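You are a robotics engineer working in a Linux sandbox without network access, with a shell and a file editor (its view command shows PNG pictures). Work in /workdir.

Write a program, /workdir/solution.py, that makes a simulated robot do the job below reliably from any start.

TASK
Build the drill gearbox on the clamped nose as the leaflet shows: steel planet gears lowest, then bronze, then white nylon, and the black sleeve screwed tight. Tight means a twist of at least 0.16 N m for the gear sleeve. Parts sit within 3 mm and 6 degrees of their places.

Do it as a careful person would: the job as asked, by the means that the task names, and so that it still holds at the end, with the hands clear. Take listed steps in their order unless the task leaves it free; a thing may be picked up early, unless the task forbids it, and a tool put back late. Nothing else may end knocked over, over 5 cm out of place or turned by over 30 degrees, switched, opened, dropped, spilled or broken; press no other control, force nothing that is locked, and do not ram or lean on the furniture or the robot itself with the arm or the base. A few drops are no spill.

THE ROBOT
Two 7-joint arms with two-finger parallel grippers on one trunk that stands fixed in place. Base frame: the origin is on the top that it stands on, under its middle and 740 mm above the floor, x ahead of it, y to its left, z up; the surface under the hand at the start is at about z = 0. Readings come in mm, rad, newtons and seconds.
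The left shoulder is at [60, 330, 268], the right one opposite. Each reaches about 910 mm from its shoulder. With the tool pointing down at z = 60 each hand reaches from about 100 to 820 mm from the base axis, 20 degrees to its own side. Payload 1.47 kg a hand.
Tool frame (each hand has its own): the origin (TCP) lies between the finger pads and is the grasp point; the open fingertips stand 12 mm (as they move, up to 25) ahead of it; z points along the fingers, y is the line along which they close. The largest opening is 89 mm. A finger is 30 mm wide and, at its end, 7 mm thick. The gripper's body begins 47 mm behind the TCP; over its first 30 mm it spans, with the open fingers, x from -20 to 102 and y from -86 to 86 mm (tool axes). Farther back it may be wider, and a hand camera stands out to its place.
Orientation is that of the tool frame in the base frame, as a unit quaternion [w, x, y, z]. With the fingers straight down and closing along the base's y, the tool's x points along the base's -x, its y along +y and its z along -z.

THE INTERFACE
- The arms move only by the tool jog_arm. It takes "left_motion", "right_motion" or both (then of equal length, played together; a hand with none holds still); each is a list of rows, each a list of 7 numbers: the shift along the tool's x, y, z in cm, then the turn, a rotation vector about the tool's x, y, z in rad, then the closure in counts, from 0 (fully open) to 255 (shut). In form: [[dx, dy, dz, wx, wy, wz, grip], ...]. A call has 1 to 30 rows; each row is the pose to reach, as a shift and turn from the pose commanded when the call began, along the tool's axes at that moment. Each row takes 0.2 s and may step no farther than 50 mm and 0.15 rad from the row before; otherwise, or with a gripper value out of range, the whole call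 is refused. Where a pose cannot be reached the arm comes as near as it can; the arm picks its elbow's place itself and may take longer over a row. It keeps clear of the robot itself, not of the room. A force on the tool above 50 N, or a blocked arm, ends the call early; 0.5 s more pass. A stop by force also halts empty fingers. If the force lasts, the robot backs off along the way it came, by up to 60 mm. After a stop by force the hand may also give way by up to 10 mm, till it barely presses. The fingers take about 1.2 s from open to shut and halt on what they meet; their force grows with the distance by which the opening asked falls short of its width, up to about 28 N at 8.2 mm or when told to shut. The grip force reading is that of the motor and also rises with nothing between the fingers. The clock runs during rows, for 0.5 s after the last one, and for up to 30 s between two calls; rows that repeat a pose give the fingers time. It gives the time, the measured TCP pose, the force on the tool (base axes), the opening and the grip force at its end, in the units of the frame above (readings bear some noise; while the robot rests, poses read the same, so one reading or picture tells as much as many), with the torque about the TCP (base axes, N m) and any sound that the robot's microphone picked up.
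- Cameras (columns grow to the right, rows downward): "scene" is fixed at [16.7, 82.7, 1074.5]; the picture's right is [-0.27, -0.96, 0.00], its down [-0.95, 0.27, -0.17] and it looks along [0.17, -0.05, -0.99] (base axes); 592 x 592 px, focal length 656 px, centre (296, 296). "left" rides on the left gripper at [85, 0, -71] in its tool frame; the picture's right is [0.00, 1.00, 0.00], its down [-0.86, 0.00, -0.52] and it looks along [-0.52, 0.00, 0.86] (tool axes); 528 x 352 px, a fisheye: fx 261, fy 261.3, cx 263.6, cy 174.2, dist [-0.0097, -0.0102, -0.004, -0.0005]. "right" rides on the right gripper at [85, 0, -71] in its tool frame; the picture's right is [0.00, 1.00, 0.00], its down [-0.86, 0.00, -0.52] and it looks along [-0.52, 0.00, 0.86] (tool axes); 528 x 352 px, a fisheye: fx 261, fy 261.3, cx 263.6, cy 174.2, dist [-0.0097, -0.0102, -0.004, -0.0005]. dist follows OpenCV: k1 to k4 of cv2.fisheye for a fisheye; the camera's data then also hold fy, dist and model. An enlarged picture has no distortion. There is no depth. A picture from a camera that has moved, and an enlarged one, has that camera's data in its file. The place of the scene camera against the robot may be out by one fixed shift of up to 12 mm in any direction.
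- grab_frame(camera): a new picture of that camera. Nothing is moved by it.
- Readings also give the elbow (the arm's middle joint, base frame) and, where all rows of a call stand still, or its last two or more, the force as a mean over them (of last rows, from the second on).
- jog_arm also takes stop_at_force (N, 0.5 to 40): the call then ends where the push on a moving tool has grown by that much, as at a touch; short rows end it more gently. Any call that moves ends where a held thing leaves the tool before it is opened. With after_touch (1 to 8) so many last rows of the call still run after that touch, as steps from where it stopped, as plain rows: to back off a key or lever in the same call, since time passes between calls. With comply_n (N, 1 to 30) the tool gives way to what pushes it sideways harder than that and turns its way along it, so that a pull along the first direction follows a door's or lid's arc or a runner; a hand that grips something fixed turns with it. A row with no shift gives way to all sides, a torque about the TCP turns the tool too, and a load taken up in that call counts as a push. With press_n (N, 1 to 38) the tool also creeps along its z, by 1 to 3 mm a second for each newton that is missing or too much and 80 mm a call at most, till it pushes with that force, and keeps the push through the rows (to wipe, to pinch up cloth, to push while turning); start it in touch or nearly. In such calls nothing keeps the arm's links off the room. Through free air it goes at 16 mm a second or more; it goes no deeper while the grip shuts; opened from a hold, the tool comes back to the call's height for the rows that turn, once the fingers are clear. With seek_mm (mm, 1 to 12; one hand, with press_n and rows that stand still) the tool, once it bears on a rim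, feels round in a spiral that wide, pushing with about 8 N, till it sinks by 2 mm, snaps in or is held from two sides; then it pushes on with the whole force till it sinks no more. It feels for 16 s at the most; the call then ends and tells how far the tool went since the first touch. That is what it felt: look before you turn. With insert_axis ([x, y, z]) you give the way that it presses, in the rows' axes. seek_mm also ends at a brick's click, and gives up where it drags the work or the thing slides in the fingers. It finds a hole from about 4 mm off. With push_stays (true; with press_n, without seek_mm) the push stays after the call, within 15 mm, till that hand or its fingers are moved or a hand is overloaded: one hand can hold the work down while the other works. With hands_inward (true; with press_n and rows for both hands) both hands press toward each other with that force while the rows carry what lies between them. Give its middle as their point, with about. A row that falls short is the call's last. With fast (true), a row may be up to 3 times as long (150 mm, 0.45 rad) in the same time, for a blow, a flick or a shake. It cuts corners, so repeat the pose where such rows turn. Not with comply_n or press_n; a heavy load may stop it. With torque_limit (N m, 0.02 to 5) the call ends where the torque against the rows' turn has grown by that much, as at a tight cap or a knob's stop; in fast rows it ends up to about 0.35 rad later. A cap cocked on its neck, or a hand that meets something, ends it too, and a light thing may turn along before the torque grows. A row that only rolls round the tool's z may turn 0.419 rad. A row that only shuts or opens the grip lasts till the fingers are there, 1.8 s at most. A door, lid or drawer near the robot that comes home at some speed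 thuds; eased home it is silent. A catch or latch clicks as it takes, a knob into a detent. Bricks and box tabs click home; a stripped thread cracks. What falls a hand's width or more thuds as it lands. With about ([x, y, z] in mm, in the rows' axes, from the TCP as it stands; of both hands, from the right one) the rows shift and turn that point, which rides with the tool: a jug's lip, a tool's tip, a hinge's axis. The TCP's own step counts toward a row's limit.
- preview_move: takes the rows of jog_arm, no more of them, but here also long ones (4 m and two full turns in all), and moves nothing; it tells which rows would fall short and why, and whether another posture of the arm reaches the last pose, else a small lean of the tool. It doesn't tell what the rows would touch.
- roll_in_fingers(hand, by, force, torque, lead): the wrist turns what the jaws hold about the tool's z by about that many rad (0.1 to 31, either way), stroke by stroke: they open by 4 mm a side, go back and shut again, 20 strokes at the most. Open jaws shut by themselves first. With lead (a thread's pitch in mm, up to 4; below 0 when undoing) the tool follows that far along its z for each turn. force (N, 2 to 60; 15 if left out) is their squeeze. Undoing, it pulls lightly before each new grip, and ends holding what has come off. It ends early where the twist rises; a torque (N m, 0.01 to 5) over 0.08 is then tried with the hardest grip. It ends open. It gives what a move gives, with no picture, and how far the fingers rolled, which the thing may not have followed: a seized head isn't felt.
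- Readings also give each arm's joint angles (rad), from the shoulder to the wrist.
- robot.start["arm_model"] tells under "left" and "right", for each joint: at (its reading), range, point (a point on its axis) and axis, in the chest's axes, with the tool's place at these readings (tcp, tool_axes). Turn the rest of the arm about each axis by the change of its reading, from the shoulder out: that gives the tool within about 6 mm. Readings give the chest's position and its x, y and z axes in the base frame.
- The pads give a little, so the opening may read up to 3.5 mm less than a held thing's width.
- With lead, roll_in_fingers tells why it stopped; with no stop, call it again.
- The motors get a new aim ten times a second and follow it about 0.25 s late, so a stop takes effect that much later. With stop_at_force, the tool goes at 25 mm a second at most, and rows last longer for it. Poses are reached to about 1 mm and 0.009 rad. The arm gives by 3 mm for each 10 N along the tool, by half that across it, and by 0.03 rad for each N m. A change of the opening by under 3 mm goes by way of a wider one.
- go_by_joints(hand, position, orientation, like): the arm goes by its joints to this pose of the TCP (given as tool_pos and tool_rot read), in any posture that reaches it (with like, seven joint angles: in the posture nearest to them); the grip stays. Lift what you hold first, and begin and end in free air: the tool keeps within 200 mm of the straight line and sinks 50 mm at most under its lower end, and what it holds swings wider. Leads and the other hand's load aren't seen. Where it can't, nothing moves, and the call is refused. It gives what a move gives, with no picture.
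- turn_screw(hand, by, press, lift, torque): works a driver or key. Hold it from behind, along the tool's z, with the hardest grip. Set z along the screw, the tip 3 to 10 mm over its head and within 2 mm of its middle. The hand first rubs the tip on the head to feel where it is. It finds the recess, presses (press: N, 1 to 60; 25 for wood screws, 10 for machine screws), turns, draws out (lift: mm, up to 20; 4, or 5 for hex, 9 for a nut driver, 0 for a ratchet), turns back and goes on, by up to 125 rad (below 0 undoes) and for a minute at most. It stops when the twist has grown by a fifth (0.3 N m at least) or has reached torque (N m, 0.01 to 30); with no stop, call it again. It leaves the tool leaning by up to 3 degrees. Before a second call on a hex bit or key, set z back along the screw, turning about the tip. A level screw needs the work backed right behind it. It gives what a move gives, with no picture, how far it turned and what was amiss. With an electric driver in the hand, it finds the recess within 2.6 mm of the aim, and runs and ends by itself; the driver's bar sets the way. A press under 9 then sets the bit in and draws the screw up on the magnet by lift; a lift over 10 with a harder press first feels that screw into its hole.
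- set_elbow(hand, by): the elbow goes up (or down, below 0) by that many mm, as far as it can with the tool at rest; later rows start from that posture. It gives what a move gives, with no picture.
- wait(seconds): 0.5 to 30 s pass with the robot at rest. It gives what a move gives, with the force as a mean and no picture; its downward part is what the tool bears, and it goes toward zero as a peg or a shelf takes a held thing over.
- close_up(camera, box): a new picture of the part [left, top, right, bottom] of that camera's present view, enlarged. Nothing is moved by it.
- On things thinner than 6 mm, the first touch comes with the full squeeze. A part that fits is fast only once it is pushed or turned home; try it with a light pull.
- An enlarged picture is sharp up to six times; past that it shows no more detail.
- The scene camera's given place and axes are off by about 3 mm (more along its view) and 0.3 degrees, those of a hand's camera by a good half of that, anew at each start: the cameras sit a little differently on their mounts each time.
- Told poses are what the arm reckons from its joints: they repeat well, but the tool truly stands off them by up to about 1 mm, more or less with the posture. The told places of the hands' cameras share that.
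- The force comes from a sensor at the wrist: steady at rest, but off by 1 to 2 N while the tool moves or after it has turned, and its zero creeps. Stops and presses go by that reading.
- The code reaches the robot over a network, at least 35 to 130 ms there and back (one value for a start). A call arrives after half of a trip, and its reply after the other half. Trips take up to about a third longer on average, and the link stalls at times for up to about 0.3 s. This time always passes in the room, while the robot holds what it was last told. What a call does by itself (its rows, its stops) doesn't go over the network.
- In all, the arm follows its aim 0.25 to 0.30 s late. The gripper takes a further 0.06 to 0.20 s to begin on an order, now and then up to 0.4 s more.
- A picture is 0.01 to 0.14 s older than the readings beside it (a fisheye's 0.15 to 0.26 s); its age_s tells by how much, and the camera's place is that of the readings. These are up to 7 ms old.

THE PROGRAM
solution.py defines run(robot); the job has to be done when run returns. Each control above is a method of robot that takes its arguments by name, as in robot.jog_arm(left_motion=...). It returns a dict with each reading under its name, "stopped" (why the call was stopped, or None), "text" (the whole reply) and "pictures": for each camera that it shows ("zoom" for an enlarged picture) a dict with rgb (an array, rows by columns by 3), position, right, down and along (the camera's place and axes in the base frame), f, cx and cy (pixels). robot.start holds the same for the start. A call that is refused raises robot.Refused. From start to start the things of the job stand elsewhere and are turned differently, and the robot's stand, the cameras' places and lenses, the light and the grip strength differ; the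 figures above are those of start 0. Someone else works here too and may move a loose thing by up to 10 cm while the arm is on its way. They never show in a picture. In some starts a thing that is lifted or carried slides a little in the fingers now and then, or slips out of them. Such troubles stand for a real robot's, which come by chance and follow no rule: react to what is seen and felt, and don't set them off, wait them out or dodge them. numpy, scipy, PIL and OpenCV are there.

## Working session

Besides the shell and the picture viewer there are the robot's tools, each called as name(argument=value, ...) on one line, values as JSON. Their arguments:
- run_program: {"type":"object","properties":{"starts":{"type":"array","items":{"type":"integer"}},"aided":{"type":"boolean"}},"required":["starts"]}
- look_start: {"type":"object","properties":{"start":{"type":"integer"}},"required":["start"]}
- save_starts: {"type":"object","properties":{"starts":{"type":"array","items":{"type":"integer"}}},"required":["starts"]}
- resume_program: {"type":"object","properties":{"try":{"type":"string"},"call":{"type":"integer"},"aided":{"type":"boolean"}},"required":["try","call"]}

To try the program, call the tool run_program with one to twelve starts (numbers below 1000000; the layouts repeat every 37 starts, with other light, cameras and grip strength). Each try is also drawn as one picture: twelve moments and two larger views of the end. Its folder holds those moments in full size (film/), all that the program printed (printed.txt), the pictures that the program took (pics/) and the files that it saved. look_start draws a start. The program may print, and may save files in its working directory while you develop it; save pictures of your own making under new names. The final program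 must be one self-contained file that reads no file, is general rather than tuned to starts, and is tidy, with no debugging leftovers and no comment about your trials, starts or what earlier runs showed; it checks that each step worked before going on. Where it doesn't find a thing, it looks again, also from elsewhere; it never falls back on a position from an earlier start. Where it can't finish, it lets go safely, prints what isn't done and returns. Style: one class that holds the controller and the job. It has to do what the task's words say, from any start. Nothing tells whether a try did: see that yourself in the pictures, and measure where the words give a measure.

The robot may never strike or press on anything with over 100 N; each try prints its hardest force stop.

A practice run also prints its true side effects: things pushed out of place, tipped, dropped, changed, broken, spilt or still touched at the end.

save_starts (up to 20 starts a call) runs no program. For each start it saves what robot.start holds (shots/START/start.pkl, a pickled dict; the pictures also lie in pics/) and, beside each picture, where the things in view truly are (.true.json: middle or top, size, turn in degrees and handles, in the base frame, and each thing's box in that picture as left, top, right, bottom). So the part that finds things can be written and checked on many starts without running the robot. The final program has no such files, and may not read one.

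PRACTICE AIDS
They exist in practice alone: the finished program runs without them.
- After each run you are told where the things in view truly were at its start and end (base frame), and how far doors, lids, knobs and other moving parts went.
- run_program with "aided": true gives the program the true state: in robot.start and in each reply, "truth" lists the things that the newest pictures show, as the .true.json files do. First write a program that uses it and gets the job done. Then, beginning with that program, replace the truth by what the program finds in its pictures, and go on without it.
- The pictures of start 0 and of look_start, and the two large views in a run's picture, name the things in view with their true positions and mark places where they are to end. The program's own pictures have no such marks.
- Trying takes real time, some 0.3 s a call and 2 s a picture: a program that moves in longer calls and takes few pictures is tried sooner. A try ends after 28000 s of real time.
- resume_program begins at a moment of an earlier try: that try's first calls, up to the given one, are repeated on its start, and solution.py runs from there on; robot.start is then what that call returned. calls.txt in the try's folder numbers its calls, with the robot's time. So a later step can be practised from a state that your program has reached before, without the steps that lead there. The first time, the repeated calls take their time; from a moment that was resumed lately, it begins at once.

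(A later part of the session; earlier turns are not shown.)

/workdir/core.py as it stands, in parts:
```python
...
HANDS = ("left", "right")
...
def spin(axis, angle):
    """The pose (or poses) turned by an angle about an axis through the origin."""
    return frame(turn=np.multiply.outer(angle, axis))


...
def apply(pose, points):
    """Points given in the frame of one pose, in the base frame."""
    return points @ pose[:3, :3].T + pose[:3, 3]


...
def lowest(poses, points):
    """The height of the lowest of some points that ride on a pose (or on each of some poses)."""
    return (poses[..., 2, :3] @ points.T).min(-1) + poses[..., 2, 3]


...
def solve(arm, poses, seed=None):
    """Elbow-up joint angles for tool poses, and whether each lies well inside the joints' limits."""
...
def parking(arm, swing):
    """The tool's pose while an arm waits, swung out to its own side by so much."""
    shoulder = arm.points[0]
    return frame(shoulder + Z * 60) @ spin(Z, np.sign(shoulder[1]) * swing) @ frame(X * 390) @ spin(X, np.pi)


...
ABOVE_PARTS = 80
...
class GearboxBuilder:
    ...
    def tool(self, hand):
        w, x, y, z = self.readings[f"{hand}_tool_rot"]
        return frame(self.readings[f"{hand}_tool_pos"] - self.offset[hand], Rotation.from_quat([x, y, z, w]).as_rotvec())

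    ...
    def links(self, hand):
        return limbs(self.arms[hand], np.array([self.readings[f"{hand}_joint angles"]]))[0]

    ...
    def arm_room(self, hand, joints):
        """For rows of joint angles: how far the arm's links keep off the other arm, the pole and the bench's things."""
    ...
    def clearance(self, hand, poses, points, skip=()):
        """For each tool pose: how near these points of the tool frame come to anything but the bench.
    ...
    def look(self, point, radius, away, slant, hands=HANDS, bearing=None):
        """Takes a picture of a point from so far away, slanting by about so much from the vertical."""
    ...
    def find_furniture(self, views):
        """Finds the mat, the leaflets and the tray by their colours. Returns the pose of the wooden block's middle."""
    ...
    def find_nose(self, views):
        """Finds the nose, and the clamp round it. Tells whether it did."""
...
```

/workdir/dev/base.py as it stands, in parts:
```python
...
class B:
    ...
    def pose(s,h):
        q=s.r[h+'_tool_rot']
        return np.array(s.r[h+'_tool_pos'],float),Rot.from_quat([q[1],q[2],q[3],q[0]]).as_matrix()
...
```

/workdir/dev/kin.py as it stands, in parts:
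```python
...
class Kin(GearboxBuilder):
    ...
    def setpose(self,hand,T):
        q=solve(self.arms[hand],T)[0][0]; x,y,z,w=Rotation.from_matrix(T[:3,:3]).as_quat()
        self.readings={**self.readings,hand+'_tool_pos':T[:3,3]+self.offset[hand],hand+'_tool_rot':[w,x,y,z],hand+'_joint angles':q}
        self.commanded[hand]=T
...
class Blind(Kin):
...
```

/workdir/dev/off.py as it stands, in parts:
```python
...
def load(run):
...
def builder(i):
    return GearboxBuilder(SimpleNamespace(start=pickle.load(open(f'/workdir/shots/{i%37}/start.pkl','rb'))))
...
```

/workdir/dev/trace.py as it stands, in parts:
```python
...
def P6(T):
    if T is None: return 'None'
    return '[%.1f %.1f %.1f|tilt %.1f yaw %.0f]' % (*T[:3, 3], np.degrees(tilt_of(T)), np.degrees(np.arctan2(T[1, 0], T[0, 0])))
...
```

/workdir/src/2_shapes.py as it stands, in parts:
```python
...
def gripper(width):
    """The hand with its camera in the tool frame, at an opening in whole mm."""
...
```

run_program(starts=[87,93,96,97,99,101,94,88])

```text
start 87: the program ran to its end; ended at 1113 s after 643 calls; force stops 0; side effects: none; picture: runs/053_start87/film.png
truly, at the start (base frame, mm): output spindle middle [210.0, 96.0, 27.0], turned 33.0 degrees; steel planet gear middle [23.0, -141.0, 5.0], turned 39.0 degrees; steel planet gear middle [161.0, -45.0, 5.0], turned -10.0 degrees; steel planet gear middle [284.0, 22.0, 5.0], turned -108.0 degrees; planet carrier middle [106.0, -127.0, 11.0], turned 77.0 degrees; bronze planet gear middle [82.0, -79.0, 5.0], turned 33.0 degrees; bronze planet gear middle [452.0, 140.0, 5.0], turned -105.0 degrees; bronze planet gear middle [44.0, -103.0, 5.0], turned 90.0 degrees; planet carrier middle [409.0, -99.0, 11.0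], turned 158.0 degrees; nylon planet gear middle [280.0, 178.0, 5.0], turned 162.0 degrees; nylon planet gear middle [154.0, -10.0, 5.0], turned 139.0 degrees; nylon planet gear middle [323.0, -128.0, 5.0], turned -121.0 degrees; ring gear middle [340.0, 36.0, 22.0], turned -17.0 degrees; thrust washer middle [325.0, -213.0, 27.0], turned 85.0 degrees; drill motor middle [314.0, -377.0, 35.0], turned 19.0 degrees; gear sleeve middle [380.0, 192.0, 29.0], turned 75.0 degrees
truly, at the end (base frame, mm): output spindle middle [220.0, -70.0, 49.0], turned -2.0 degrees; steel planet gear middle [213.0, -82.0, 71.0], turned 53.0 degrees; steel planet gear middle [214.0, -59.0, 71.0], turned 128.0 degrees; planet carrier middle [220.0, -71.0, 78.0], turned 87.0 degrees; bronze planet gear middle [231.0, -78.0, 84.0], turned 117.0 degrees; bronze planet gear middle [221.0, -58.0, 84.0], turned -57.0 degrees; planet carrier middle [220.0, -71.0, 91.0], turned 175.0 degrees; nylon planet gear middle [228.0, -60.0, 97.0], turned 71.0 degrees; nylon planet gear middle [225.0, -82.0, 97.0], turned -175.0 degrees; nylon planet gear middle [206.0, -69.0, 97.0], turned 117.0 degrees; ring gear middle [220.0, -70.0, 84.0], turned -32.0 degrees; thrust washer middle [220.0, -70.0, 104.0], turned 84.0 degrees; drill motor middle [220.0, -70.0, 132.0], turned 127.0 degrees; gear sleeve middle [220.0, -70.0, 83.0], turned 76.0 degrees; thumb nut middle [200.0, -646.0, 139.0], turned -90.0 degrees; thumb nut middle [200.0, -574.0, 139.0], turned -90.0 degrees
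Trying again: the gear doesn't go in.
The gearbox is built and its sleeve is tight.

start 93: the program ran to its end; ended at 1245 s after 698 calls; force stops 0; side effects: none; picture: runs/053_start93/film.png
truly, at the start (base frame, mm): output spindle middle [374.0, 110.0, 27.0], turned 69.0 degrees; steel planet gear middle [280.0, 419.0, 5.0], turned -35.0 degrees; steel planet gear middle [375.0, 58.0, 5.0], turned -137.0 degrees; steel planet gear middle [303.0, 14.0, 5.0], turned -109.0 degrees; planet carrier middle [408.0, -7.0, 11.0], turned 90.0 degrees; bronze planet gear middle [312.0, 67.0, 5.0], turned -62.0 degrees; bronze planet gear middle [290.0, 132.0, 5.0], turned 104.0 degrees; bronze planet gear middle [195.0, 335.0, 5.0], turned 149.0 degrees; planet carrier middle [149.0, 136.0, 11.0], turned 143.0 degrees; nylon planet gear middle [157.0, 191.0, 5.0], turned 9.0 degrees; nylon planet gear middle [105.0, 242.0, 5.0], turned -139.0 degrees; nylon planet gear middle [118.0, 20.0, 5.0], turned 127.0 degrees; ring gear middle [410.0, 267.0, 22.0], turned -98.0 degrees; thrust washer middle [208.0, -65.0, 27.0], turned 79.0 degrees; drill motor middle [364.0, -159.0, 21.0], turned 60.0 degrees; gear sleeve middle [219.0, 221.0, 29.0], turned -73.0 degrees
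truly, at the end (base frame, mm): output spindle middle [220.0, 80.0, 49.0], turned 179.0 degrees; steel planet gear middle [227.0, 91.0, 71.0], turned -105.0 degrees; steel planet gear middle [226.0, 68.0, 71.0], turned -27.0 degrees; planet carrier middle [220.0, 81.0, 91.0], turned 118.0 degrees; bronze planet gear middle [233.0, 83.0, 84.0], turned 44.0 degrees; bronze planet gear middle [210.0, 90.0, 84.0], turned -107.0 degrees; bronze planet gear middle [216.0, 67.0, 84.0], turned 98.0 degrees; planet carrier middle [220.0, 80.0, 78.0], turned 134.0 degrees; nylon planet gear middle [213.0, 93.0, 97.0], turned -21.0 degrees; nylon planet gear middle [233.0, 81.0, 97.0], turned 113.0 degrees; nylon planet gear middle [213.0, 70.0, 97.0], turned -140.0 degrees; ring gear middle [220.0, 81.0, 84.0], turned -96.0 degrees; thrust washer middle [220.0, 81.0, 104.0], turned 96.0 degrees; drill motor middle [220.0, 81.0, 132.0], turned -105.0 degrees; gear sleeve middle [220.0, 80.0, 83.0], turned -88.0 degrees; thumb nut middle [200.0, -496.0, 139.0], turned -90.0 degrees
Trying again: the spindle isn't where it was.
Trying again: there is no free way for the hand.
The gearbox is built and its sleeve is tight.

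start 96: the program ran to its end; ended at 1107 s after 565 calls; force stops 0; side effects: none; picture: runs/053_start96/film.png
truly, at the start (base frame, mm): output spindle middle [176.0, -304.0, 27.0], turned -165.0 degrees; steel planet gear middle [90.0, 13.0, 5.0], turned -104.0 degrees; steel planet gear middle [70.0, -34.0, 5.0], turned -41.0 degrees; steel planet gear middle [185.0, 205.0, 5.0], turned -110.0 degrees; planet carrier middle [173.0, 59.0, 11.0], turned -171.0 degrees; bronze planet gear middle [292.0, -101.0, 5.0], turned -151.0 degrees; bronze planet gear middle [286.0, 105.0, 5.0], turned -39.0 degrees; bronze planet gear middle [291.0, 236.0, 5.0], turned 133.0 degrees; planet carrier middle [401.0, -1.0, 11.0], turned -69.0 degrees; nylon planet gear middle [67.0, 222.0, 5.0], turned 119.0 degrees; nylon planet gear middle [292.0, -17.0, 5.0], turned 43.0 degrees; nylon planet gear middle [363.0, 204.0, 5.0], turned 12.0 degrees; ring gear middle [208.0, 130.0, 22.0], turned 149.0 degrees; thrust washer middle [270.0, -155.0, 27.0], turned 90.0 degrees; drill motor middle [112.0, -74.0, 21.0], turned 81.0 degrees; gear sleeve middle [297.0, 176.0, 29.0], turned -85.0 degrees
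truly, at the end (base frame, mm): output spindle middle [220.0, -20.0, 49.0], turned -138.0 degrees; steel planet gear middle [218.0, -7.0, 71.0], turned 169.0 degrees; steel planet gear middle [233.0, -24.0, 71.0], turned -92.0 degrees; steel planet gear middle [210.0, -29.0, 71.0], turned -132.0 degrees; planet carrier middle [221.0, -21.0, 78.0], turned -179.0 degrees; bronze planet gear middle [227.0, -32.0, 84.0], turned -132.0 degrees; bronze planet gear middle [208.0, -21.0, 84.0], turned 169.0 degrees; bronze planet gear middle [227.0, -9.0, 84.0], turned 61.0 degrees; planet carrier middle [221.0, -20.0, 91.0], turned -96.0 degrees; nylon planet gear middle [220.0, -33.0, 97.0], turned -84.0 degrees; nylon planet gear middle [211.0, -12.0, 97.0], turned 157.0 degrees; nylon planet gear middle [233.0, -15.0, 97.0], turned -42.0 degrees; ring gear middle [221.0, -20.0, 84.0], turned 121.0 degrees; thrust washer middle [221.0, -21.0, 104.0], turned 105.0 degrees; drill motor middle [221.0, -20.0, 132.0], turned 30.0 degrees; gear sleeve middle [220.0, -20.0, 83.0], turned -67.0 degrees
Trying again: there is no free way for the hand.
Trying again: there is no free way for the hand.
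The gearbox is built and its sleeve is tight.

start 97: the program ran to its end; ended at 1166 s after 727 calls; force stops 0; side effects: none; picture: runs/053_start97/film.png
truly, at the start (base frame, mm): output spindle middle [126.0, -248.0, 27.0], turned 111.0 degrees; steel planet gear middle [407.0, -1.0, 5.0], turned -122.0 degrees; steel planet gear middle [188.0, 137.0, 5.0], turned 145.0 degrees; steel planet gear middle [262.0, 133.0, 5.0], turned 32.0 degrees; planet carrier middle [325.0, -53.0, 11.0], turned -51.0 degrees; bronze planet gear middle [79.0, 114.0, 5.0], turned 37.0 degrees; bronze planet gear middle [77.0, -35.0, 5.0], turned 118.0 degrees; bronze planet gear middle [248.0, 70.0, 5.0], turned -123.0 degrees; planet carrier middle [377.0, -130.0, 11.0], turned -142.0 degrees; nylon planet gear middle [151.0, 116.0, 5.0], turned -93.0 degrees; nylon planet gear middle [107.0, -90.0, 5.0], turned 156.0 degrees; nylon planet gear middle [175.0, 182.0, 5.0], turned 46.0 degrees; ring gear middle [197.0, 268.0, 22.0], turned 94.0 degrees; thrust washer middle [277.0, -176.0, 27.0], turned 94.0 degrees; drill motor middle [104.0, -170.0, 21.0], turned -78.0 degrees; gear sleeve middle [388.0, 69.0, 29.0], turned 63.0 degrees
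truly, at the end (base frame, mm): output spindle middle [149.0, -221.0, 26.0], turned -149.0 degrees; steel planet gear middle [407.0, -1.0, 5.0], turned -122.0 degrees; steel planet gear middle [188.0, 137.0, 5.0], turned 145.0 degrees; steel planet gear middle [262.0, 133.0, 5.0], turned 32.0 degrees; planet carrier middle [325.0, -53.0, 11.0], turned -51.0 degrees; bronze planet gear middle [79.0, 114.0, 5.0], turned 37.0 degrees; bronze planet gear middle [77.0, -35.0, 5.0], turned 118.0 degrees; bronze planet gear middle [248.0, 70.0, 5.0], turned -123.0 degrees; planet carrier middle [377.0, -130.0, 11.0], turned -142.0 degrees; nylon planet gear middle [151.0, 116.0, 5.0], turned -93.0 degrees; nylon planet gear middle [107.0, -90.0, 5.0], turned 156.0 degrees; nylon planet gear middle [175.0, 182.0, 5.0], turned 46.0 degrees; ring gear middle [197.0, 268.0, 22.0], turned 94.0 degrees; thrust washer middle [277.0, -176.0, 27.0], turned 94.0 degrees; drill motor middle [104.0, -170.0, 21.0], turned -78.0 degrees; gear sleeve middle [388.0, 69.0, 29.0], turned 63.0 degrees
Trying again: there is no free way for the hand.
Trying again: the spindle isn't where it was.
Trying again: no spindle is to be found.
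Trying again: no spindle is to be found.
Trying again: no spindle is to be found.
Trying again: no spindle is to be found.
Trying again: no spindle is to be found.
Trying again: no spindle is to be found.
Trying again: no spindle is to be found.
Trying again: no spindle is to be found.
Trying again: no spindle is to be found.
Trying again: no spindle is to be found.
Not done (too many tries failed): spindle, steel gear, steel gear, steel gear, carrier, bronze gear, bronze gear, bronze gear, carrier, nylon gear, nylon gear, nylon gear, ring, washer, motor, sleeve, tightening the sleeve.

start 99: the program ran to its end; ended at 970 s after 521 calls; force stops 0; side effects: none; picture: runs/053_start99/film.png
truly, at the start (base frame, mm): output spindle middle [110.0, -22.0, 27.0], turned -110.0 degrees; steel planet gear middle [352.0, 225.0, 5.0], turned 128.0 degrees; steel planet gear middle [156.0, 110.0, 5.0], turned -87.0 degrees; steel planet gear middle [396.0, 425.0, 5.0], turned 38.0 degrees; planet carrier middle [174.0, -158.0, 11.0], turned 117.0 degrees; bronze planet gear middle [43.0, 136.0, 5.0], turned -34.0 degrees; bronze planet gear middle [135.0, 191.0, 5.0], turned -174.0 degrees; bronze planet gear middle [119.0, -142.0, 5.0], turned 130.0 degrees; planet carrier middle [424.0, -169.0, 11.0], turned -171.0 degrees; nylon planet gear middle [214.0, 237.0, 5.0], turned 171.0 degrees; nylon planet gear middle [148.0, 160.0, 5.0], turned -86.0 degrees; nylon planet gear middle [310.0, 202.0, 5.0], turned -18.0 degrees; ring gear middle [409.0, 186.0, 22.0], turned -174.0 degrees; thrust washer middle [309.0, -58.0, 27.0], turned 77.0 degrees; drill motor middle [335.0, 38.0, 22.0], turned 97.0 degrees; gear sleeve middle [293.0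, 278.0, 29.0], turned 6.0 degrees
truly, at the end (base frame, mm): output spindle middle [220.0, 80.0, 49.0], turned -122.0 degrees; steel planet gear middle [233.0, 80.0, 71.0], turned 2.0 degrees; steel planet gear middle [214.0, 69.0, 71.0], turned 168.0 degrees; steel planet gear middle [214.0, 91.0, 71.0], turned -66.0 degrees; planet carrier middle [220.0, 81.0, 91.0], turned 29.0 degrees; bronze planet gear middle [234.0, 81.0, 84.0], turned -178.0 degrees; bronze planet gear middle [213.0, 92.0, 84.0], turned 122.0 degrees; bronze planet gear middle [214.0, 69.0, 84.0], turned 138.0 degrees; planet carrier middle [220.0, 80.0, 78.0], turned -118.0 degrees; nylon planet gear middle [232.0, 87.0, 97.0], turned 39.0 degrees; nylon planet gear middle [209.0, 88.0, 97.0], turned -157.0 degrees; nylon planet gear middle [220.0, 68.0, 97.0], turned -35.0 degrees; ring gear middle [220.0, 80.0, 84.0], turned -175.0 degrees; thrust washer middle [220.0, 81.0, 104.0], turned 104.0 degrees; drill motor middle [220.0, 81.0, 132.0], turned -135.0 degrees; gear sleeve middle [220.0, 80.0, 83.0], turned -5.0 degrees
The gearbox is built and its sleeve is tight.

start 101: the program ran to its end; ended at 106 s after 39 calls; force stops 0; side effects: none; picture: runs/053_start101/film.png
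truly, at the start (base frame, mm): output spindle middle [272.0, -146.0, 39.0], turned 53.0 degrees; steel planet gear middle [374.0, 69.0, 5.0], turned 25.0 degrees; steel planet gear middle [273.0, 253.0, 5.0], turned -173.0 degrees; steel planet gear middle [39.0, 169.0, 5.0], turned -133.0 degrees; planet carrier middle [416.0, -150.0, 11.0], turned -82.0 degrees; bronze planet gear middle [146.0, 292.0, 5.0], turned 67.0 degrees; bronze planet gear middle [332.0, 186.0, 5.0], turned 66.0 degrees; bronze planet gear middle [141.0, 112.0, 5.0], turned 112.0 degrees; planet carrier middle [109.0, -169.0, 11.0], turned -88.0 degrees; nylon planet gear middle [126.0, 72.0, 5.0], turned -71.0 degrees; nylon planet gear middle [153.0, 214.0, 5.0], turned -59.0 degrees; nylon planet gear middle [306.0, 46.0, 5.0], turned 21.0 degrees; ring gear middle [108.0, 15.0, 22.0], turned -154.0 degrees; thrust washer middle [283.0, -68.0, 27.0], turned 110.0 degrees; drill motor middle [114.0, -77.0, 38.0], turned 26.0 degrees; gear sleeve middle [290.0, 112.0, 29.0], turned 107.0 degrees
truly, at the end (base frame, mm): output spindle middle [272.0, -146.0, 39.0], turned 53.0 degrees; steel planet gear middle [374.0, 69.0, 5.0], turned 25.0 degrees; steel planet gear middle [273.0, 253.0, 5.0], turned -173.0 degrees; steel planet gear middle [39.0, 169.0, 5.0], turned -133.0 degrees; planet carrier middle [416.0, -150.0, 11.0], turned -82.0 degrees; bronze planet gear middle [146.0, 292.0, 5.0], turned 67.0 degrees; bronze planet gear middle [332.0, 186.0, 5.0], turned 66.0 degrees; bronze planet gear middle [141.0, 112.0, 5.0], turned 112.0 degrees; planet carrier middle [109.0, -169.0, 11.0], turned -88.0 degrees; nylon planet gear middle [126.0, 72.0, 5.0], turned -71.0 degrees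; nylon planet gear middle [153.0, 214.0, 5.0], turned -59.0 degrees; nylon planet gear middle [306.0, 46.0, 5.0], turned 21.0 degrees; ring gear middle [108.0, 15.0, 22.0], turned -154.0 degrees; thrust washer middle [283.0, -68.0, 27.0], turned 110.0 degrees; drill motor middle [114.0, -77.0, 38.0], turned 26.0 degrees; gear sleeve middle [290.0, 112.0, 29.0], turned 107.0 degrees
Not done (the nose isn't where it was seen): spindle, steel gear, steel gear, steel gear, carrier, bronze gear, bronze gear, bronze gear, carrier, nylon gear, nylon gear, nylon gear, ring, washer, motor, sleeve, tightening the sleeve.
The hands aren't clear: there is no free way for the hand.

start 94: the program ran to its end; ended at 1621 s after 944 calls; force stops 0; side effects: none; picture: runs/053_start94/film.png
truly, at the start (base frame, mm): output spindle middle [139.0, -197.0, 27.0], turned -111.0 degrees; steel planet gear middle [108.0, -171.0, 5.0], turned 108.0 degrees; steel planet gear middle [301.0, -129.0, 5.0], turned -160.0 degrees; steel planet gear middle [332.0, 105.0, 5.0], turned -174.0 degrees; planet carrier middle [375.0, -182.0, 11.0], turned 159.0 degrees; bronze planet gear middle [230.0, 188.0, 5.0], turned 167.0 degrees; bronze planet gear middle [94.0, -15.0, 5.0], turned 25.0 degrees; bronze planet gear middle [130.0, -281.0, 5.0], turned 96.0 degrees; planet carrier middle [349.0, -364.0, 11.0], turned 166.0 degrees; nylon planet gear middle [328.0, -80.0, 5.0], turned -8.0 degrees; nylon planet gear middle [160.0, -59.0, 5.0], turned -49.0 degrees; nylon planet gear middle [354.0, 44.0, 5.0], turned -113.0 degrees; ring gear middle [257.0, -14.0, 22.0], turned -119.0 degrees; thrust washer middle [266.0, -243.0, 27.0], turned 94.0 degrees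; drill motor middle [443.0, -253.0, 21.0], turned 102.0 degrees; gear sleeve middle [133.0, 128.0, 29.0], turned -64.0 degrees
truly, at the end (base frame, mm): output spindle middle [220.0, -120.0, 49.0], turned -103.0 degrees; steel planet gear middle [233.0, -116.0, 71.0], turned -43.0 degrees; steel planet gear middle [217.0, -133.0, 71.0], turned -126.0 degrees; steel planet gear middle [211.0, -111.0, 71.0], turned 57.0 degrees; planet carrier middle [221.0, -120.0, 78.0], turned 121.0 degrees; bronze planet gear middle [215.0, -132.0, 84.0], turned -180.0 degrees; bronze planet gear middle [214.0, -109.0, 84.0], turned -43.0 degrees; bronze planet gear middle [142.0, -351.0, 5.0], turned 102.0 degrees; planet carrier middle [349.0, -364.0, 11.0], turned 165.0 degrees; nylon planet gear middle [328.0, -80.0, 5.0], turned -8.0 degrees; nylon planet gear middle [160.0, -59.0, 5.0], turned -49.0 degrees; nylon planet gear middle [354.0, 44.0, 5.0], turned -113.0 degrees; ring gear middle [257.0, -14.0, 22.0], turned -119.0 degrees; thrust washer middle [280.0, -242.0, 27.0], turned 94.0 degrees; drill motor middle [443.0, -253.0, 21.0], turned 102.0 degrees; gear sleeve middle [133.0, 128.0, 29.0], turned -64.0 degrees
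Trying again: the gear can't be reached.
Trying again: the gear isn't where it was.
Trying again: no gear is to be found.
Trying again: no gear is to be found.
Trying again: no gear is to be found.
Trying again: no gear is to be found.
Trying again: no gear is to be found.
Trying again: no gear is to be found.
Trying again: no gear is to be found.
Trying again: no gear is to be found.
Trying again: no gear is to be found.
Trying again: no gear is to be found.
Not done (too many tries failed): bronze gear, carrier, nylon gear, nylon gear, nylon gear, ring, washer, motor, sleeve, tightening the sleeve.

start 88: the program ran to its end; ended at 66 s after 34 calls; force stops 0; side effects: none; picture: runs/053_start88/film.png
truly, at the start (base frame, mm): output spindle middle [154.0, -93.0, 27.0], turned 167.0 degrees; steel planet gear middle [235.0, -316.0, 5.0], turned -5.0 degrees; steel planet gear middle [351.0, 59.0, 5.0], turned -48.0 degrees; steel planet gear middle [346.0, -149.0, 5.0], turned -139.0 degrees; planet carrier middle [362.0, -447.0, 23.0], turned 87.0 degrees; bronze planet gear middle [78.0, -255.0, 5.0], turned -179.0 degrees; bronze planet gear middle [387.0, -94.0, 5.0], turned 41.0 degrees; bronze planet gear middle [271.0, -269.0, 5.0], turned 163.0 degrees; planet carrier middle [104.0, -423.0, 11.0], turned -63.0 degrees; nylon planet gear middle [394.0, -251.0, 5.0], turned -159.0 degrees; nylon planet gear middle [201.0, -314.0, 5.0], turned -58.0 degrees; nylon planet gear middle [280.0, -36.0, 5.0], turned -175.0 degrees; ring gear middle [267.0, -108.0, 22.0], turned -8.0 degrees; thrust washer middle [290.0, -382.0, 27.0], turned 97.0 degrees; drill motor middle [102.0, -199.0, 38.0], turned 3.0 degrees; gear sleeve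 middle [165.0, 100.0, 29.0], turned 120.0 degrees
truly, at the end (base frame, mm): output spindle middle [154.0, -93.0, 27.0], turned 167.0 degrees; steel planet gear middle [235.0, -316.0, 5.0], turned -5.0 degrees; steel planet gear middle [351.0, 59.0, 5.0], turned -48.0 degrees; steel planet gear middle [346.0, -149.0, 5.0], turned -139.0 degrees; planet carrier middle [362.0, -447.0, 23.0], turned 87.0 degrees; bronze planet gear middle [387.0, -94.0, 5.0], turned 41.0 degrees; bronze planet gear middle [271.0, -269.0, 5.0], turned 163.0 degrees; planet carrier middle [104.0, -423.0, 11.0], turned -63.0 degrees; nylon planet gear middle [394.0, -251.0, 5.0], turned -159.0 degrees; nylon planet gear middle [201.0, -314.0, 5.0], turned -58.0 degrees; nylon planet gear middle [280.0, -36.0, 5.0], turned -175.0 degrees; ring gear middle [267.0, -108.0, 22.0], turned -8.0 degrees; thrust washer middle [290.0, -382.0, 27.0], turned 97.0 degrees; drill motor middle [102.0, -199.0, 38.0], turned 3.0 degrees; gear sleeve middle [165.0, 100.0, 29.0], turned 120.0 degrees; thumb nut middle [200.0, -724.0, 139.0], turned -90.0 degrees
Not done (the nose isn't where it was seen): spindle, steel gear, steel gear, steel gear, carrier, bronze gear, bronze gear, bronze gear, carrier, nylon gear, nylon gear, nylon gear, ring, washer, motor, sleeve, tightening the sleeve.
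```

```bash
cd /workdir; cut -c1-220 runs/053_start88/log.txt | tail -22; echo; cut -c1-220 runs/053_start101/log.txt | tail -26
```

```text
  #5 jog_ r n23 4.1s [286.8 -647.0 328.0|tilt 0.3 yaw -55] F [-4.0, 2.0, 3.6] Tz 0.04 w 88.8 0.0 q3 -0.08 q6 1.38 
  #6 prev r n10 0.7s [286.8 -647.0 328.0|tilt 0.3 yaw -55] F [-4.0, 2.0, 3.6] Tz 0.04 w 88.8 0.0 q3 -0.08 q6 1.38 ['ok']
  #7 jog_ r n13 3.0s [71.9 -412.6 320.8|tilt 6.9 yaw -75] F [-3.5, 1.6, 3.1] Tz 0.09 w 88.8 0.1 q3 -0.08 q6 1.96 
  #9 prev r n8 0.2s [71.9 -412.6 320.8|tilt 6.9 yaw -75] F [-3.5, 1.6, 3.1] Tz 0.09 w 88.8 0.1 q3 -0.08 q6 1.96 ['ok']
  #10 jog_ r n11 2.5s [309.3 -396.1 315.1|tilt 15.5 yaw -30] F [-4.9, 2.0, 4.1] Tz 0.09 w 88.8 0.1 q3 0.21 q6 1.30 
  #12 prev r n21 0.3s [309.3 -396.1 315.1|tilt 15.5 yaw -30] F [-4.9, 2.0, 4.1] Tz 0.09 w 88.8 0.1 q3 0.21 q6 1.30 ['ok']
  #13 jog_ r n24 5.0s [92.3 -197.2 314.9|tilt 15.4 yaw 105] F [-3.6, 1.2, 2.0] Tz -0.1 w 88.8 0.0 q3 0.07 q6 1.82 
  #15 prev r n8 0.2s [92.3 -197.2 314.9|tilt 15.4 yaw 105] F [-3.6, 1.2, 2.0] Tz -0.1 w 88.8 0.0 q3 0.07 q6 1.82 ['ok']
  #16 jog_ r n11 2.4s [347.6 -197.6 314.6|tilt 15.7 yaw 75] F [-4.8, 1.6, 3.1] Tz -0.17 w 88.8 0.1 q3 -0.06 q6 1.25 
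  #18 prev r n20 0.2s [347.6 -197.6 314.6|tilt 15.7 yaw 75] F [-4.8, 1.6, 3.1] Tz -0.17 w 88.8 0.1 q3 -0.06 q6 1.25 ['ok']
  #19 jog_ r n23 3.3s [286.8 -647.7 328.0|tilt 0.2 yaw -54] F [-3.7, 2.1, 3.6] Tz 0.03 w 88.8 0.0 q3 -0.39 q6 1.39 
  #20 prev l n25 0.3s [286.3 646.9 327.8|tilt 0.1 yaw 55] F [0.4, 0.3, 1.0] Tz 0.01 w 88.8 0.0 q3 -0.45 q6 1.39 ['ok']
  #21 jog_ l n28 3.8s [92.4 217.0 315.0|tilt 15.5 yaw -105] F [0.4, 0.0, 0.7] Tz -0.01 w 88.8 0.1 q3 0.01 q6 1.86 
  #23 prev l n8 0.1s [92.4 217.0 315.0|tilt 15.5 yaw -105] F [0.4, 0.0, 0.7] Tz -0.01 w 88.8 0.1 q3 0.01 q6 1.86 ['ok']
  #24 jog_ l n11 1.8s [348.2 217.4 314.6|tilt 15.5 yaw -75] F [0.0, 0.3, 0.8] Tz 0.01 w 88.8 0.1 q3 -0.17 q6 1.26 
  #26 prev l n20 0.2s [348.2 217.4 314.6|tilt 15.5 yaw -75] F [0.0, 0.3, 0.8] Tz 0.01 w 88.8 0.1 q3 -0.17 q6 1.26 ['ok']
  #27 jog_ l n30 3.3s [203.8 419.5 311.9|tilt 8.7 yaw 121] F [0.5, 0.3, 0.5] Tz 0.01 w 88.8 0.1 q3 0.20 q6 1.74 
  #28 jog_ l n12 1.8s [139.1 435.8 315.5|tilt 15.6 yaw 180] F [0.2, -0.2, 0.1] Tz 0.0 w 88.8 0.0 q3 0.30 q6 1.85 
  #30 prev l n10 0.1s [139.1 435.8 315.5|tilt 15.6 yaw 180] F [0.2, -0.2, 0.1] Tz 0.0 w 88.8 0.0 q3 0.30 q6 1.85 ['ok']
  #31 jog_ l n13 1.8s [395.5 381.4 315.0|tilt 15.3 yaw 120] F [0.3, 0.2, 0.4] Tz 0.03 w 88.8 0.2 q3 0.74 q6 1.47 
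  #33 prev l n11 1.7s [395.5 381.4 315.0|tilt 15.3 yaw 120] F [0.3, 0.2, 0.4] Tz 0.03 w 88.8 0.2 q3 0.74 q6 1.47 ['ok']
  #34 jog_ l n14 2.1s [286.6 647.0 328.3|tilt 0.1 yaw 54] F [0.6, -0.1, 1.0] Tz 0.01 w 88.8 0.0 q3 -0.02 q6 1.38 

  #8 jog_ r n23 3.1s [139.2 -428.4 314.8|tilt 15.4 yaw -180] F [0.0, -0.3, 0.0] Tz -0.02 w 88.8 0.0 q3 0.29 q6 1.87 
  #10 prev r n10 0.2s [139.2 -428.4 314.8|tilt 15.4 yaw -180] F [0.0, -0.3, 0.0] Tz -0.02 w 88.8 0.0 q3 0.29 q6 1.87 ['ok']
  #11 jog_ r n13 2.0s [395.5 -373.7 315.0|tilt 15.4 yaw -120] F [0.2, -0.2, 0.2] Tz -0.02 w 88.8 0.1 q3 0.74 q6 1.48 
  #13 prev r n18 0.3s [395.5 -373.7 315.0|tilt 15.4 yaw -120] F [0.2, -0.2, 0.2] Tz -0.02 w 88.8 0.1 q3 0.74 q6 1.48 ['ok']
  #14 jog_ r n30 4.3s [125.1 -194.7 324.2|tilt 11.4 yaw 78] F [0.2, 0.1, 0.2] Tz 0.0 w 88.8 0.0 q3 0.07 q6 1.71 
  #15 jog_ r n8 1.8s [92.2 -197.6 315.6|tilt 15.5 yaw 105] F [0.1, 0.0, 0.1] Tz 0.01 w 88.8 0.2 q3 -0.01 q6 1.74 
  #17 prev r n8 0.2s [92.2 -197.6 315.6|tilt 15.5 yaw 105] F [0.1, 0.0, 0.1] Tz 0.01 w 88.8 0.2 q3 -0.01 q6 1.74 ['ok']
  #18 jog_ r n11 1.6s [332.3 -191.3 314.6|tilt 15.6 yaw 60] F [0.1, -0.1, 0.2] Tz 0.0 w 88.8 0.1 q3 -0.16 q6 1.20 
  #20 prev r n18 0.2s [332.3 -191.3 314.6|tilt 15.6 yaw 60] F [0.1, -0.1, 0.2] Tz 0.0 w 88.8 0.1 q3 -0.16 q6 1.20 ['ok']
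  #21 jog_ r n21 2.3s [287.1 -647.1 327.7|tilt 0.1 yaw -54] F [0.2, 0.0, 0.1] Tz -0.01 w 88.8 0.1 q3 -0.59 q6 1.41 
  #22 prev l n19 0.4s [287.2 645.7 328.6|tilt 0.1 yaw 54] F [1.9, 0.3, -0.4] Tz 0.0 w 88.8 0.1 q3 -2.54 q6 1.41 ['ok']
  #23 jog_ l n30 4.0s [166.2 53.3 448.9|tilt 1.8 yaw -88] F [1.4, 0.4, -0.4] Tz 0.01 w 88.8 0.1 q3 -2.51 q6 2.10 
  #24 jog_ l n10 2.0s [76.8 219.5 314.7|tilt 15.4 yaw -90] F [1.1, 0.2, -0.2] Tz -0.04 w 88.8 0.0 q3 -3.05 q6 2.31 
  #26 prev l n19 13.5s [76.8 219.5 314.7|tilt 15.4 yaw -90] F [1.1, 0.2, -0.2] Tz -0.04 w 88.8 0.0 q3 -3.05 q6 2.31 ['ok']
  #27 set_ l n0 0.7s [76.8 219.5 314.7|tilt 15.4 yaw -90] F [1.2, 0.1, -0.1] Tz -0.05 w 88.8 0.1 q3 -3.05 q6 2.31 ['left hand out of reach, approached as far as the arm can: row 1']
  #28 jog_ l n6 1.1s [144.2 251.3 283.4|tilt 26.9 yaw -75] F [1.5, 0.0, -0.4] Tz 0.03 w 88.8 0.0 q3 -2.53 q6 2.17 
  #29 set_ l n0 0.7s [144.6 251.7 283.4|tilt 26.9 yaw -75] F [1.5, 0.4, -0.3] Tz 0.05 w 88.8 0.0 q3 -2.74 q6 2.03 ['left hand out of reach, approached as far as the arm can: row 1']
  #30 jog_ l n6 1.6s [185.7 276.0 225.0|tilt 62.8 yaw -99] F [1.3, 0.1, -0.5] Tz 0.09 w 88.8 0.2 q3 -2.17 q6 1.98 
  #31 jog_ l n6 1.2s [207.3 216.7 186.1|tilt 63.9 yaw -130] F [0.8, 0.3, -0.7] Tz 0.1 w 88.8 0.0 q3 -1.94 q6 1.90 
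  #32 jog_ l n6 1.2s [220.5 119.8 259.2|tilt 32.3 yaw -154] F [0.7, 0.3, -0.3] Tz 0.05 w 88.8 0.0 q3 -2.06 q6 1.82 
  #33 set_ l n0 0.5s [220.7 120.1 258.9|tilt 32.5 yaw -154] F [0.6, 0.2, -0.3] Tz 0.05 w 88.8 0.1 q3 -2.24 q6 1.77 
  #34 jog_ l n6 0.9s [197.4 75.3 402.0|tilt 10.5 yaw -165] F [0.4, 0.6, -0.2] Tz -0.02 w 88.8 0.1 q3 -2.48 q6 1.86 
  #35 set_ l n0 0.8s [198.3 75.0 401.7|tilt 10.4 yaw -165] F [0.7, 0.5, 0.0] Tz -0.01 w 88.8 0.1 q3 -2.50 q6 1.76 ['left hand out of reach, approached as far as the arm can: row 1']
  #36 jog_ l n6 1.1s [244.4 72.9 193.5|tilt 11.1 yaw -165] F [0.8, 0.3, 0.3] Tz 0.0 w 88.8 0.0 q3 -2.10 q6 1.37 
  #37 set_ l n0 0.6s [244.1 73.1 193.0|tilt 11.0 yaw -165] F [0.8, 0.5, 0.1] Tz -0.01 w 88.8 0.0 q3 -2.15 q6 1.22 ['left hand out of reach, approached as far as the arm can: row 1']
  #38 jog_ l n5 0.9s [242.3 88.2 149.7|tilt 10.6 yaw -165] F [0.6, 0.5, 0.1] Tz 0.0 w 88.8 0.0 q3 -2.06 q6 1.13 
```

```bash
cd /workdir && cut -c1-220 runs/053_start88/log.txt | head -6; echo; cut -c1-220 runs/053_start101/log.txt | head -9; head -8 runs/053_start101/calls.txt | cut -c1-200; cat > dev/y3.py <<'E'
from kin import *
for i in range(37):
    b=builder(i); r=b.readings
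    print(i,*[(h[0],np.round(r[h+'_tool_pos']).tolist(),r[h+'_joint angles']) for h in HANDS])
E
./py y3.py | awk 'NR%3==1 || NR==28 || NR==15'
```

```text
WALL 12:06:52
  #1 prev l n19 1.2s [461.7 -31.1 286.8|tilt 0.0 yaw 180] F [0.0, 0.0, 0.0] Tz 0.0 w 88.8 0.1 q3 0.21 q6 1.32 ['ok']
  #2 jog_ l n30 5.3s [394.8 570.9 325.6|tilt 0.6 yaw 10] F [0.8, 0.7, 1.0] Tz 0.01 w 88.8 0.0 q3 -0.37 q6 1.38 
  #3 jog_ l n10 3.0s [286.3 647.0 327.8|tilt 0.1 yaw 55] F [0.6, 0.5, 1.0] Tz 0.01 w 88.8 0.1 q3 -0.45 q6 1.39 
  #4 prev r n20 0.2s [417.4 -403.1 368.2|tilt 0.0 yaw -180] F [0.0, -0.1, -0.1] Tz 0.0 w 88.8 0.0 q3 0.65 q6 1.56 ['ok']
  #5 jog_ r n23 4.1s [286.8 -647.0 328.0|tilt 0.3 yaw -55] F [-4.0, 2.0, 3.6] Tz 0.04 w 88.8 0.0 q3 -0.08 q6 1.38 

WALL 12:07:35
  #1 prev l n19 0.9s [526.5 391.3 275.5|tilt 0.1 yaw -180] F [0.0, 0.0, 0.0] Tz 0.0 w 88.8 0.1 q3 -1.94 q6 1.76 ['ok']
  #2 jog_ l n30 4.2s [398.9 456.6 398.0|tilt 0.3 yaw 58] F [1.4, 0.4, -0.3] Tz 0.01 w 88.8 0.1 q3 -2.37 q6 1.70 
  #3 jog_ l n10 1.6s [287.0 645.9 328.6|tilt 0.1 yaw 54] F [1.8, 0.4, -0.3] Tz 0.02 w 88.8 0.0 q3 -2.54 q6 1.41 
  #4 prev r n18 0.2s [513.2 -66.3 351.0|tilt 0.0 yaw 180] F [0.1, 0.0, 0.0] Tz -0.01 w 88.8 0.0 q3 0.43 q6 1.49 ['ok']
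  #5 jog_ r n30 3.2s [370.1 -601.2 334.0|tilt 1.3 yaw -18] F [0.2, 0.0, 0.4] Tz -0.01 w 88.8 0.1 q3 -0.19 q6 1.40 
  #6 jog_ r n9 1.7s [286.5 -647.3 327.8|tilt 0.2 yaw -54] F [0.2, 0.1, 0.3] Tz -0.01 w 88.8 0.1 q3 -0.26 q6 1.38 
  #7 prev r n20 0.2s [286.5 -647.3 327.8|tilt 0.2 yaw -54] F [0.2, 0.1, 0.3] Tz -0.01 w 88.8 0.1 q3 -0.26 q6 1.38 ['ok']
  #8 jog_ r n23 3.1s [139.2 -428.4 314.8|tilt 15.4 yaw -180] F [0.0, -0.3, 0.0] Tz -0.02 w 88.8 0.0 q3 0.29 q6 1.87 
1 1.4 s preview_move
2 8.7 s jog_arm
3 11.3 s jog_arm
4 11.5 s preview_move
5 18.1 s jog_arm
6 20.5 s jog_arm
7 20.7 s preview_move
8 25.9 s jog_arm
0 ('l', [356.0, 533.0, 371.0], [-0.998, -0.415, 0.304, 2.014, 0.12, 1.527, 2.417]) ('r', [462.0, 28.0, 287.0], [0.574, 0.208, 0.171, 1.618, -0.037, 1.319, -2.389])
3 ('l', [186.0, 710.0, 352.0], [-1.569, -0.272, 0.271, 1.957, 0.073, 1.45, 1.826]) ('r', [389.0, 42.0, 316.0], [0.775, 0.058, 0.072, 1.721, -0.005, 1.365, -2.293])
6 ('l', [395.0, 304.0, 291.0], [1.347, -0.923, -0.86, 2.267, -0.649, 1.583, -2.41]) ('r', [384.0, -77.0, 344.0], [0.761, -0.229, -0.086, 1.95, -0.019, 1.421, -2.461])
9 ('l', [397.0, 436.0, 302.0], [-0.744, -0.461, 0.358, 2.239, 0.159, 1.34, 2.686]) ('r', [462.0, -19.0, 363.0], [0.436, 0.119, 0.243, 1.513, -0.03, 1.513, -2.463])
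12 ('l', [332.0, 323.0, 356.0], [1.0, -0.902, -0.552, 2.236, -0.429, 1.716, -2.569]) ('r', [463.0, 10.0, 342.0], [0.524, 0.178, 0.202, 1.499, -0.035, 1.468, -2.416])
14 ('l', [462.0, 26.0, 365.0], [0.424, 0.103, 0.241, 1.531, -0.024, 1.513, -2.477]) ('r', [389.0, -484.0, 318.0], [-1.04, -0.456, 0.482, 2.162, 0.208, 1.391, 2.503])
15 ('l', [436.0, 469.0, 367.0], [-0.932, -0.291, 0.478, 1.904, 0.136, 1.501, 2.663]) ('r', [463.0, 18.0, 312.0], [0.525, 0.187, 0.211, 1.574, -0.04, 1.384, -2.402])
18 ('l', [342.0, 311.0, 371.0], [1.101, -0.878, -0.579, 2.169, -0.443, 1.742, -2.519]) ('r', [462.0, -19.0, 332.0], [0.438, 0.105, 0.236, 1.62, -0.024, 1.421, -2.466])
21 ('l', [355.0, 297.0, 322.0], [0.942, -0.784, -0.557, 2.306, -0.382, 1.539, -2.602]) ('r', [462.0, -29.0, 349.0], [0.457, 0.086, 0.197, 1.595, -0.017, 1.463, -2.487])
24 ('l', [398.0, 237.0, 274.0], [1.401, -0.754, -0.859, 2.293, -0.553, 1.422, -2.347]) ('r', [382.0, -86.0, 309.0], [0.782, -0.258, -0.119, 2.073, -0.031, 1.323, -2.464])
27 ('l', [476.0, 434.0, 264.0], [-1.473, -0.377, 1.084, 2.094, 0.349, 1.25, 2.608]) ('r', [387.0, -56.0, 291.0], [0.616, -0.176, 0.073, 2.049, 0.014, 1.269, -2.457])
30 ('l', [317.0, -47.0, 371.0], [0.866, -0.065, 0.103, 1.703, 0.007, 1.503, -2.173]) ('r', [415.0, -488.0, 265.0], [-1.185, -0.386, 0.67, 2.227, 0.251, 1.232, 2.503])
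33 ('l', [347.0, 307.0, 336.0], [0.963, -0.831, -0.557, 2.279, -0.403, 1.607, -2.59]) ('r', [460.0, -53.0, 363.0], [0.492, 0.037, 0.117, 1.613, -0.003, 1.494, -2.532])
36 ('l', [408.0, 219.0, 330.0], [1.463, -0.67, -0.827, 2.1, -0.476, 1.538, -2.368]) ('r', [379.0, -97.0, 353.0], [0.803, -0.283, -0.147, 1.97, -0.04, 1.45, -2.473])
```

```bash
cd /workdir && cat > dev/y4.py <<'E'
from kin import *
run='053_start88'
V=load(run); b=Blind(SimpleNamespace(start=pickle.load(open('/workdir/shots/14/start.pkl','rb'))))
for h in HANDS: b.setpose(h,parking(b.arms[h],.95)); b.parked[h]=b.links(h)
b.working={'left'}
views=list(V.values()); b.setpose('left',views[-1].tool)
b.find_furniture(views); print(b.find_nose(views)); print([(t.kind,P6(t.pose)) for t in b.things])
b.floor, b.sides = ABOVE_PARTS, [b.nose.pose[1, 3] - 330, b.nose.pose[1, 3] + 330]
pts=gripper(89).coarse
print('start clearance',b.clearance('left',b.tool('left'),pts),lowest(b.tool('left'),pts))
tr=b.travel
def spy(hand,goal,w):
    print('goal',P6(goal@spin(X,np.pi)),solve(b.arms[hand],goal)[0].round(2),b.clearance(hand,goal,pts),b.arm_room(hand,solve(b.arms[hand],goal)[0])); t=time.time()
    try: tr(hand,goal,w); print('ok')
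    finally: print(time.time()-t)
b.travel=spy; b.picture=lambda *a:1
hand='left'; outward = np.angle((b.nose.pose[:3, 3] - b.arms[hand].points[0]) @ [1, 1j, 0])
for bearing in (-1.9,0,1.9): print(b.look(apply(b.nose.pose, Z * 55), 36, 165, 0.45, [hand], outward + bearing))
E
./py y4.py
```

```text
True
[('leaflet', '[464.00 -128.00 0.00|tilt 35.0 yaw 1.4]'), ('leaflet', '[-96.00 480.00 0.00|tilt 35.0 yaw 0.0]'), ('leaflet', '[340.00 676.00 0.00|tilt 35.0 yaw 0.0]'), ('tray', '[248.00 -596.00 0.00|tilt 0.0 yaw -2.6]'), ('nose', '[222.73 -219.64 0.00|tilt 0.0 yaw 0.0]'), ('clamp', '[222.73 -219.64 0.00|tilt 0.0 yaw 0.0]')]
start clearance [19.15] 299.1492203544535
None
None
None
```

save_starts(starts=[101,88,200,201,202,203,204,205,206,207,208,209,210,211,212,213,214,215,216,217])

```text
shots/101: start.pkl, pics/000_scene.true.json, pics/000_right.true.json, pics/000_left.true.json
shots/88: start.pkl, pics/000_scene.true.json, pics/000_right.true.json, pics/000_left.true.json
shots/200: start.pkl, pics/000_scene.true.json, pics/000_right.true.json, pics/000_left.true.json
shots/201: start.pkl, pics/000_scene.true.json, pics/000_right.true.json, pics/000_left.true.json
shots/202: start.pkl, pics/000_scene.true.json, pics/000_right.true.json, pics/000_left.true.json
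shots/203: start.pkl, pics/000_scene.true.json, pics/000_right.true.json, pics/000_left.true.json
shots/204: start.pkl, pics/000_scene.true.json, pics/000_right.true.json, pics/000_left.true.json
shots/205: start.pkl, pics/000_scene.true.json, pics/000_right.true.json, pics/000_left.true.json
shots/206: start.pkl, pics/000_scene.true.json, pics/000_right.true.json, pics/000_left.true.json
shots/207: start.pkl, pics/000_scene.true.json, pics/000_right.true.json, pics/000_left.true.json
shots/208: start.pkl, pics/000_scene.true.json, pics/000_right.true.json, pics/000_left.true.json
shots/209: start.pkl, pics/000_scene.true.json, pics/000_right.true.json, pics/000_left.true.json
shots/210: start.pkl, pics/000_scene.true.json, pics/000_right.true.json, pics/000_left.true.json
shots/211: start.pkl, pics/000_scene.true.json, pics/000_right.true.json, pics/000_left.true.json
shots/212: start.pkl, pics/000_scene.true.json, pics/000_right.true.json, pics/000_left.true.json
shots/213: start.pkl, pics/000_scene.true.json, pics/000_right.true.json, pics/000_left.true.json
shots/214: start.pkl, pics/000_scene.true.json, pics/000_right.true.json, pics/000_left.true.json
shots/215: start.pkl, pics/000_scene.true.json, pics/000_right.true.json, pics/000_left.true.json
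shots/216: start.pkl, pics/000_scene.true.json, pics/000_right.true.json, pics/000_left.true.json
shots/217: start.pkl, pics/000_scene.true.json, pics/000_right.true.json, pics/000_left.true.json
```

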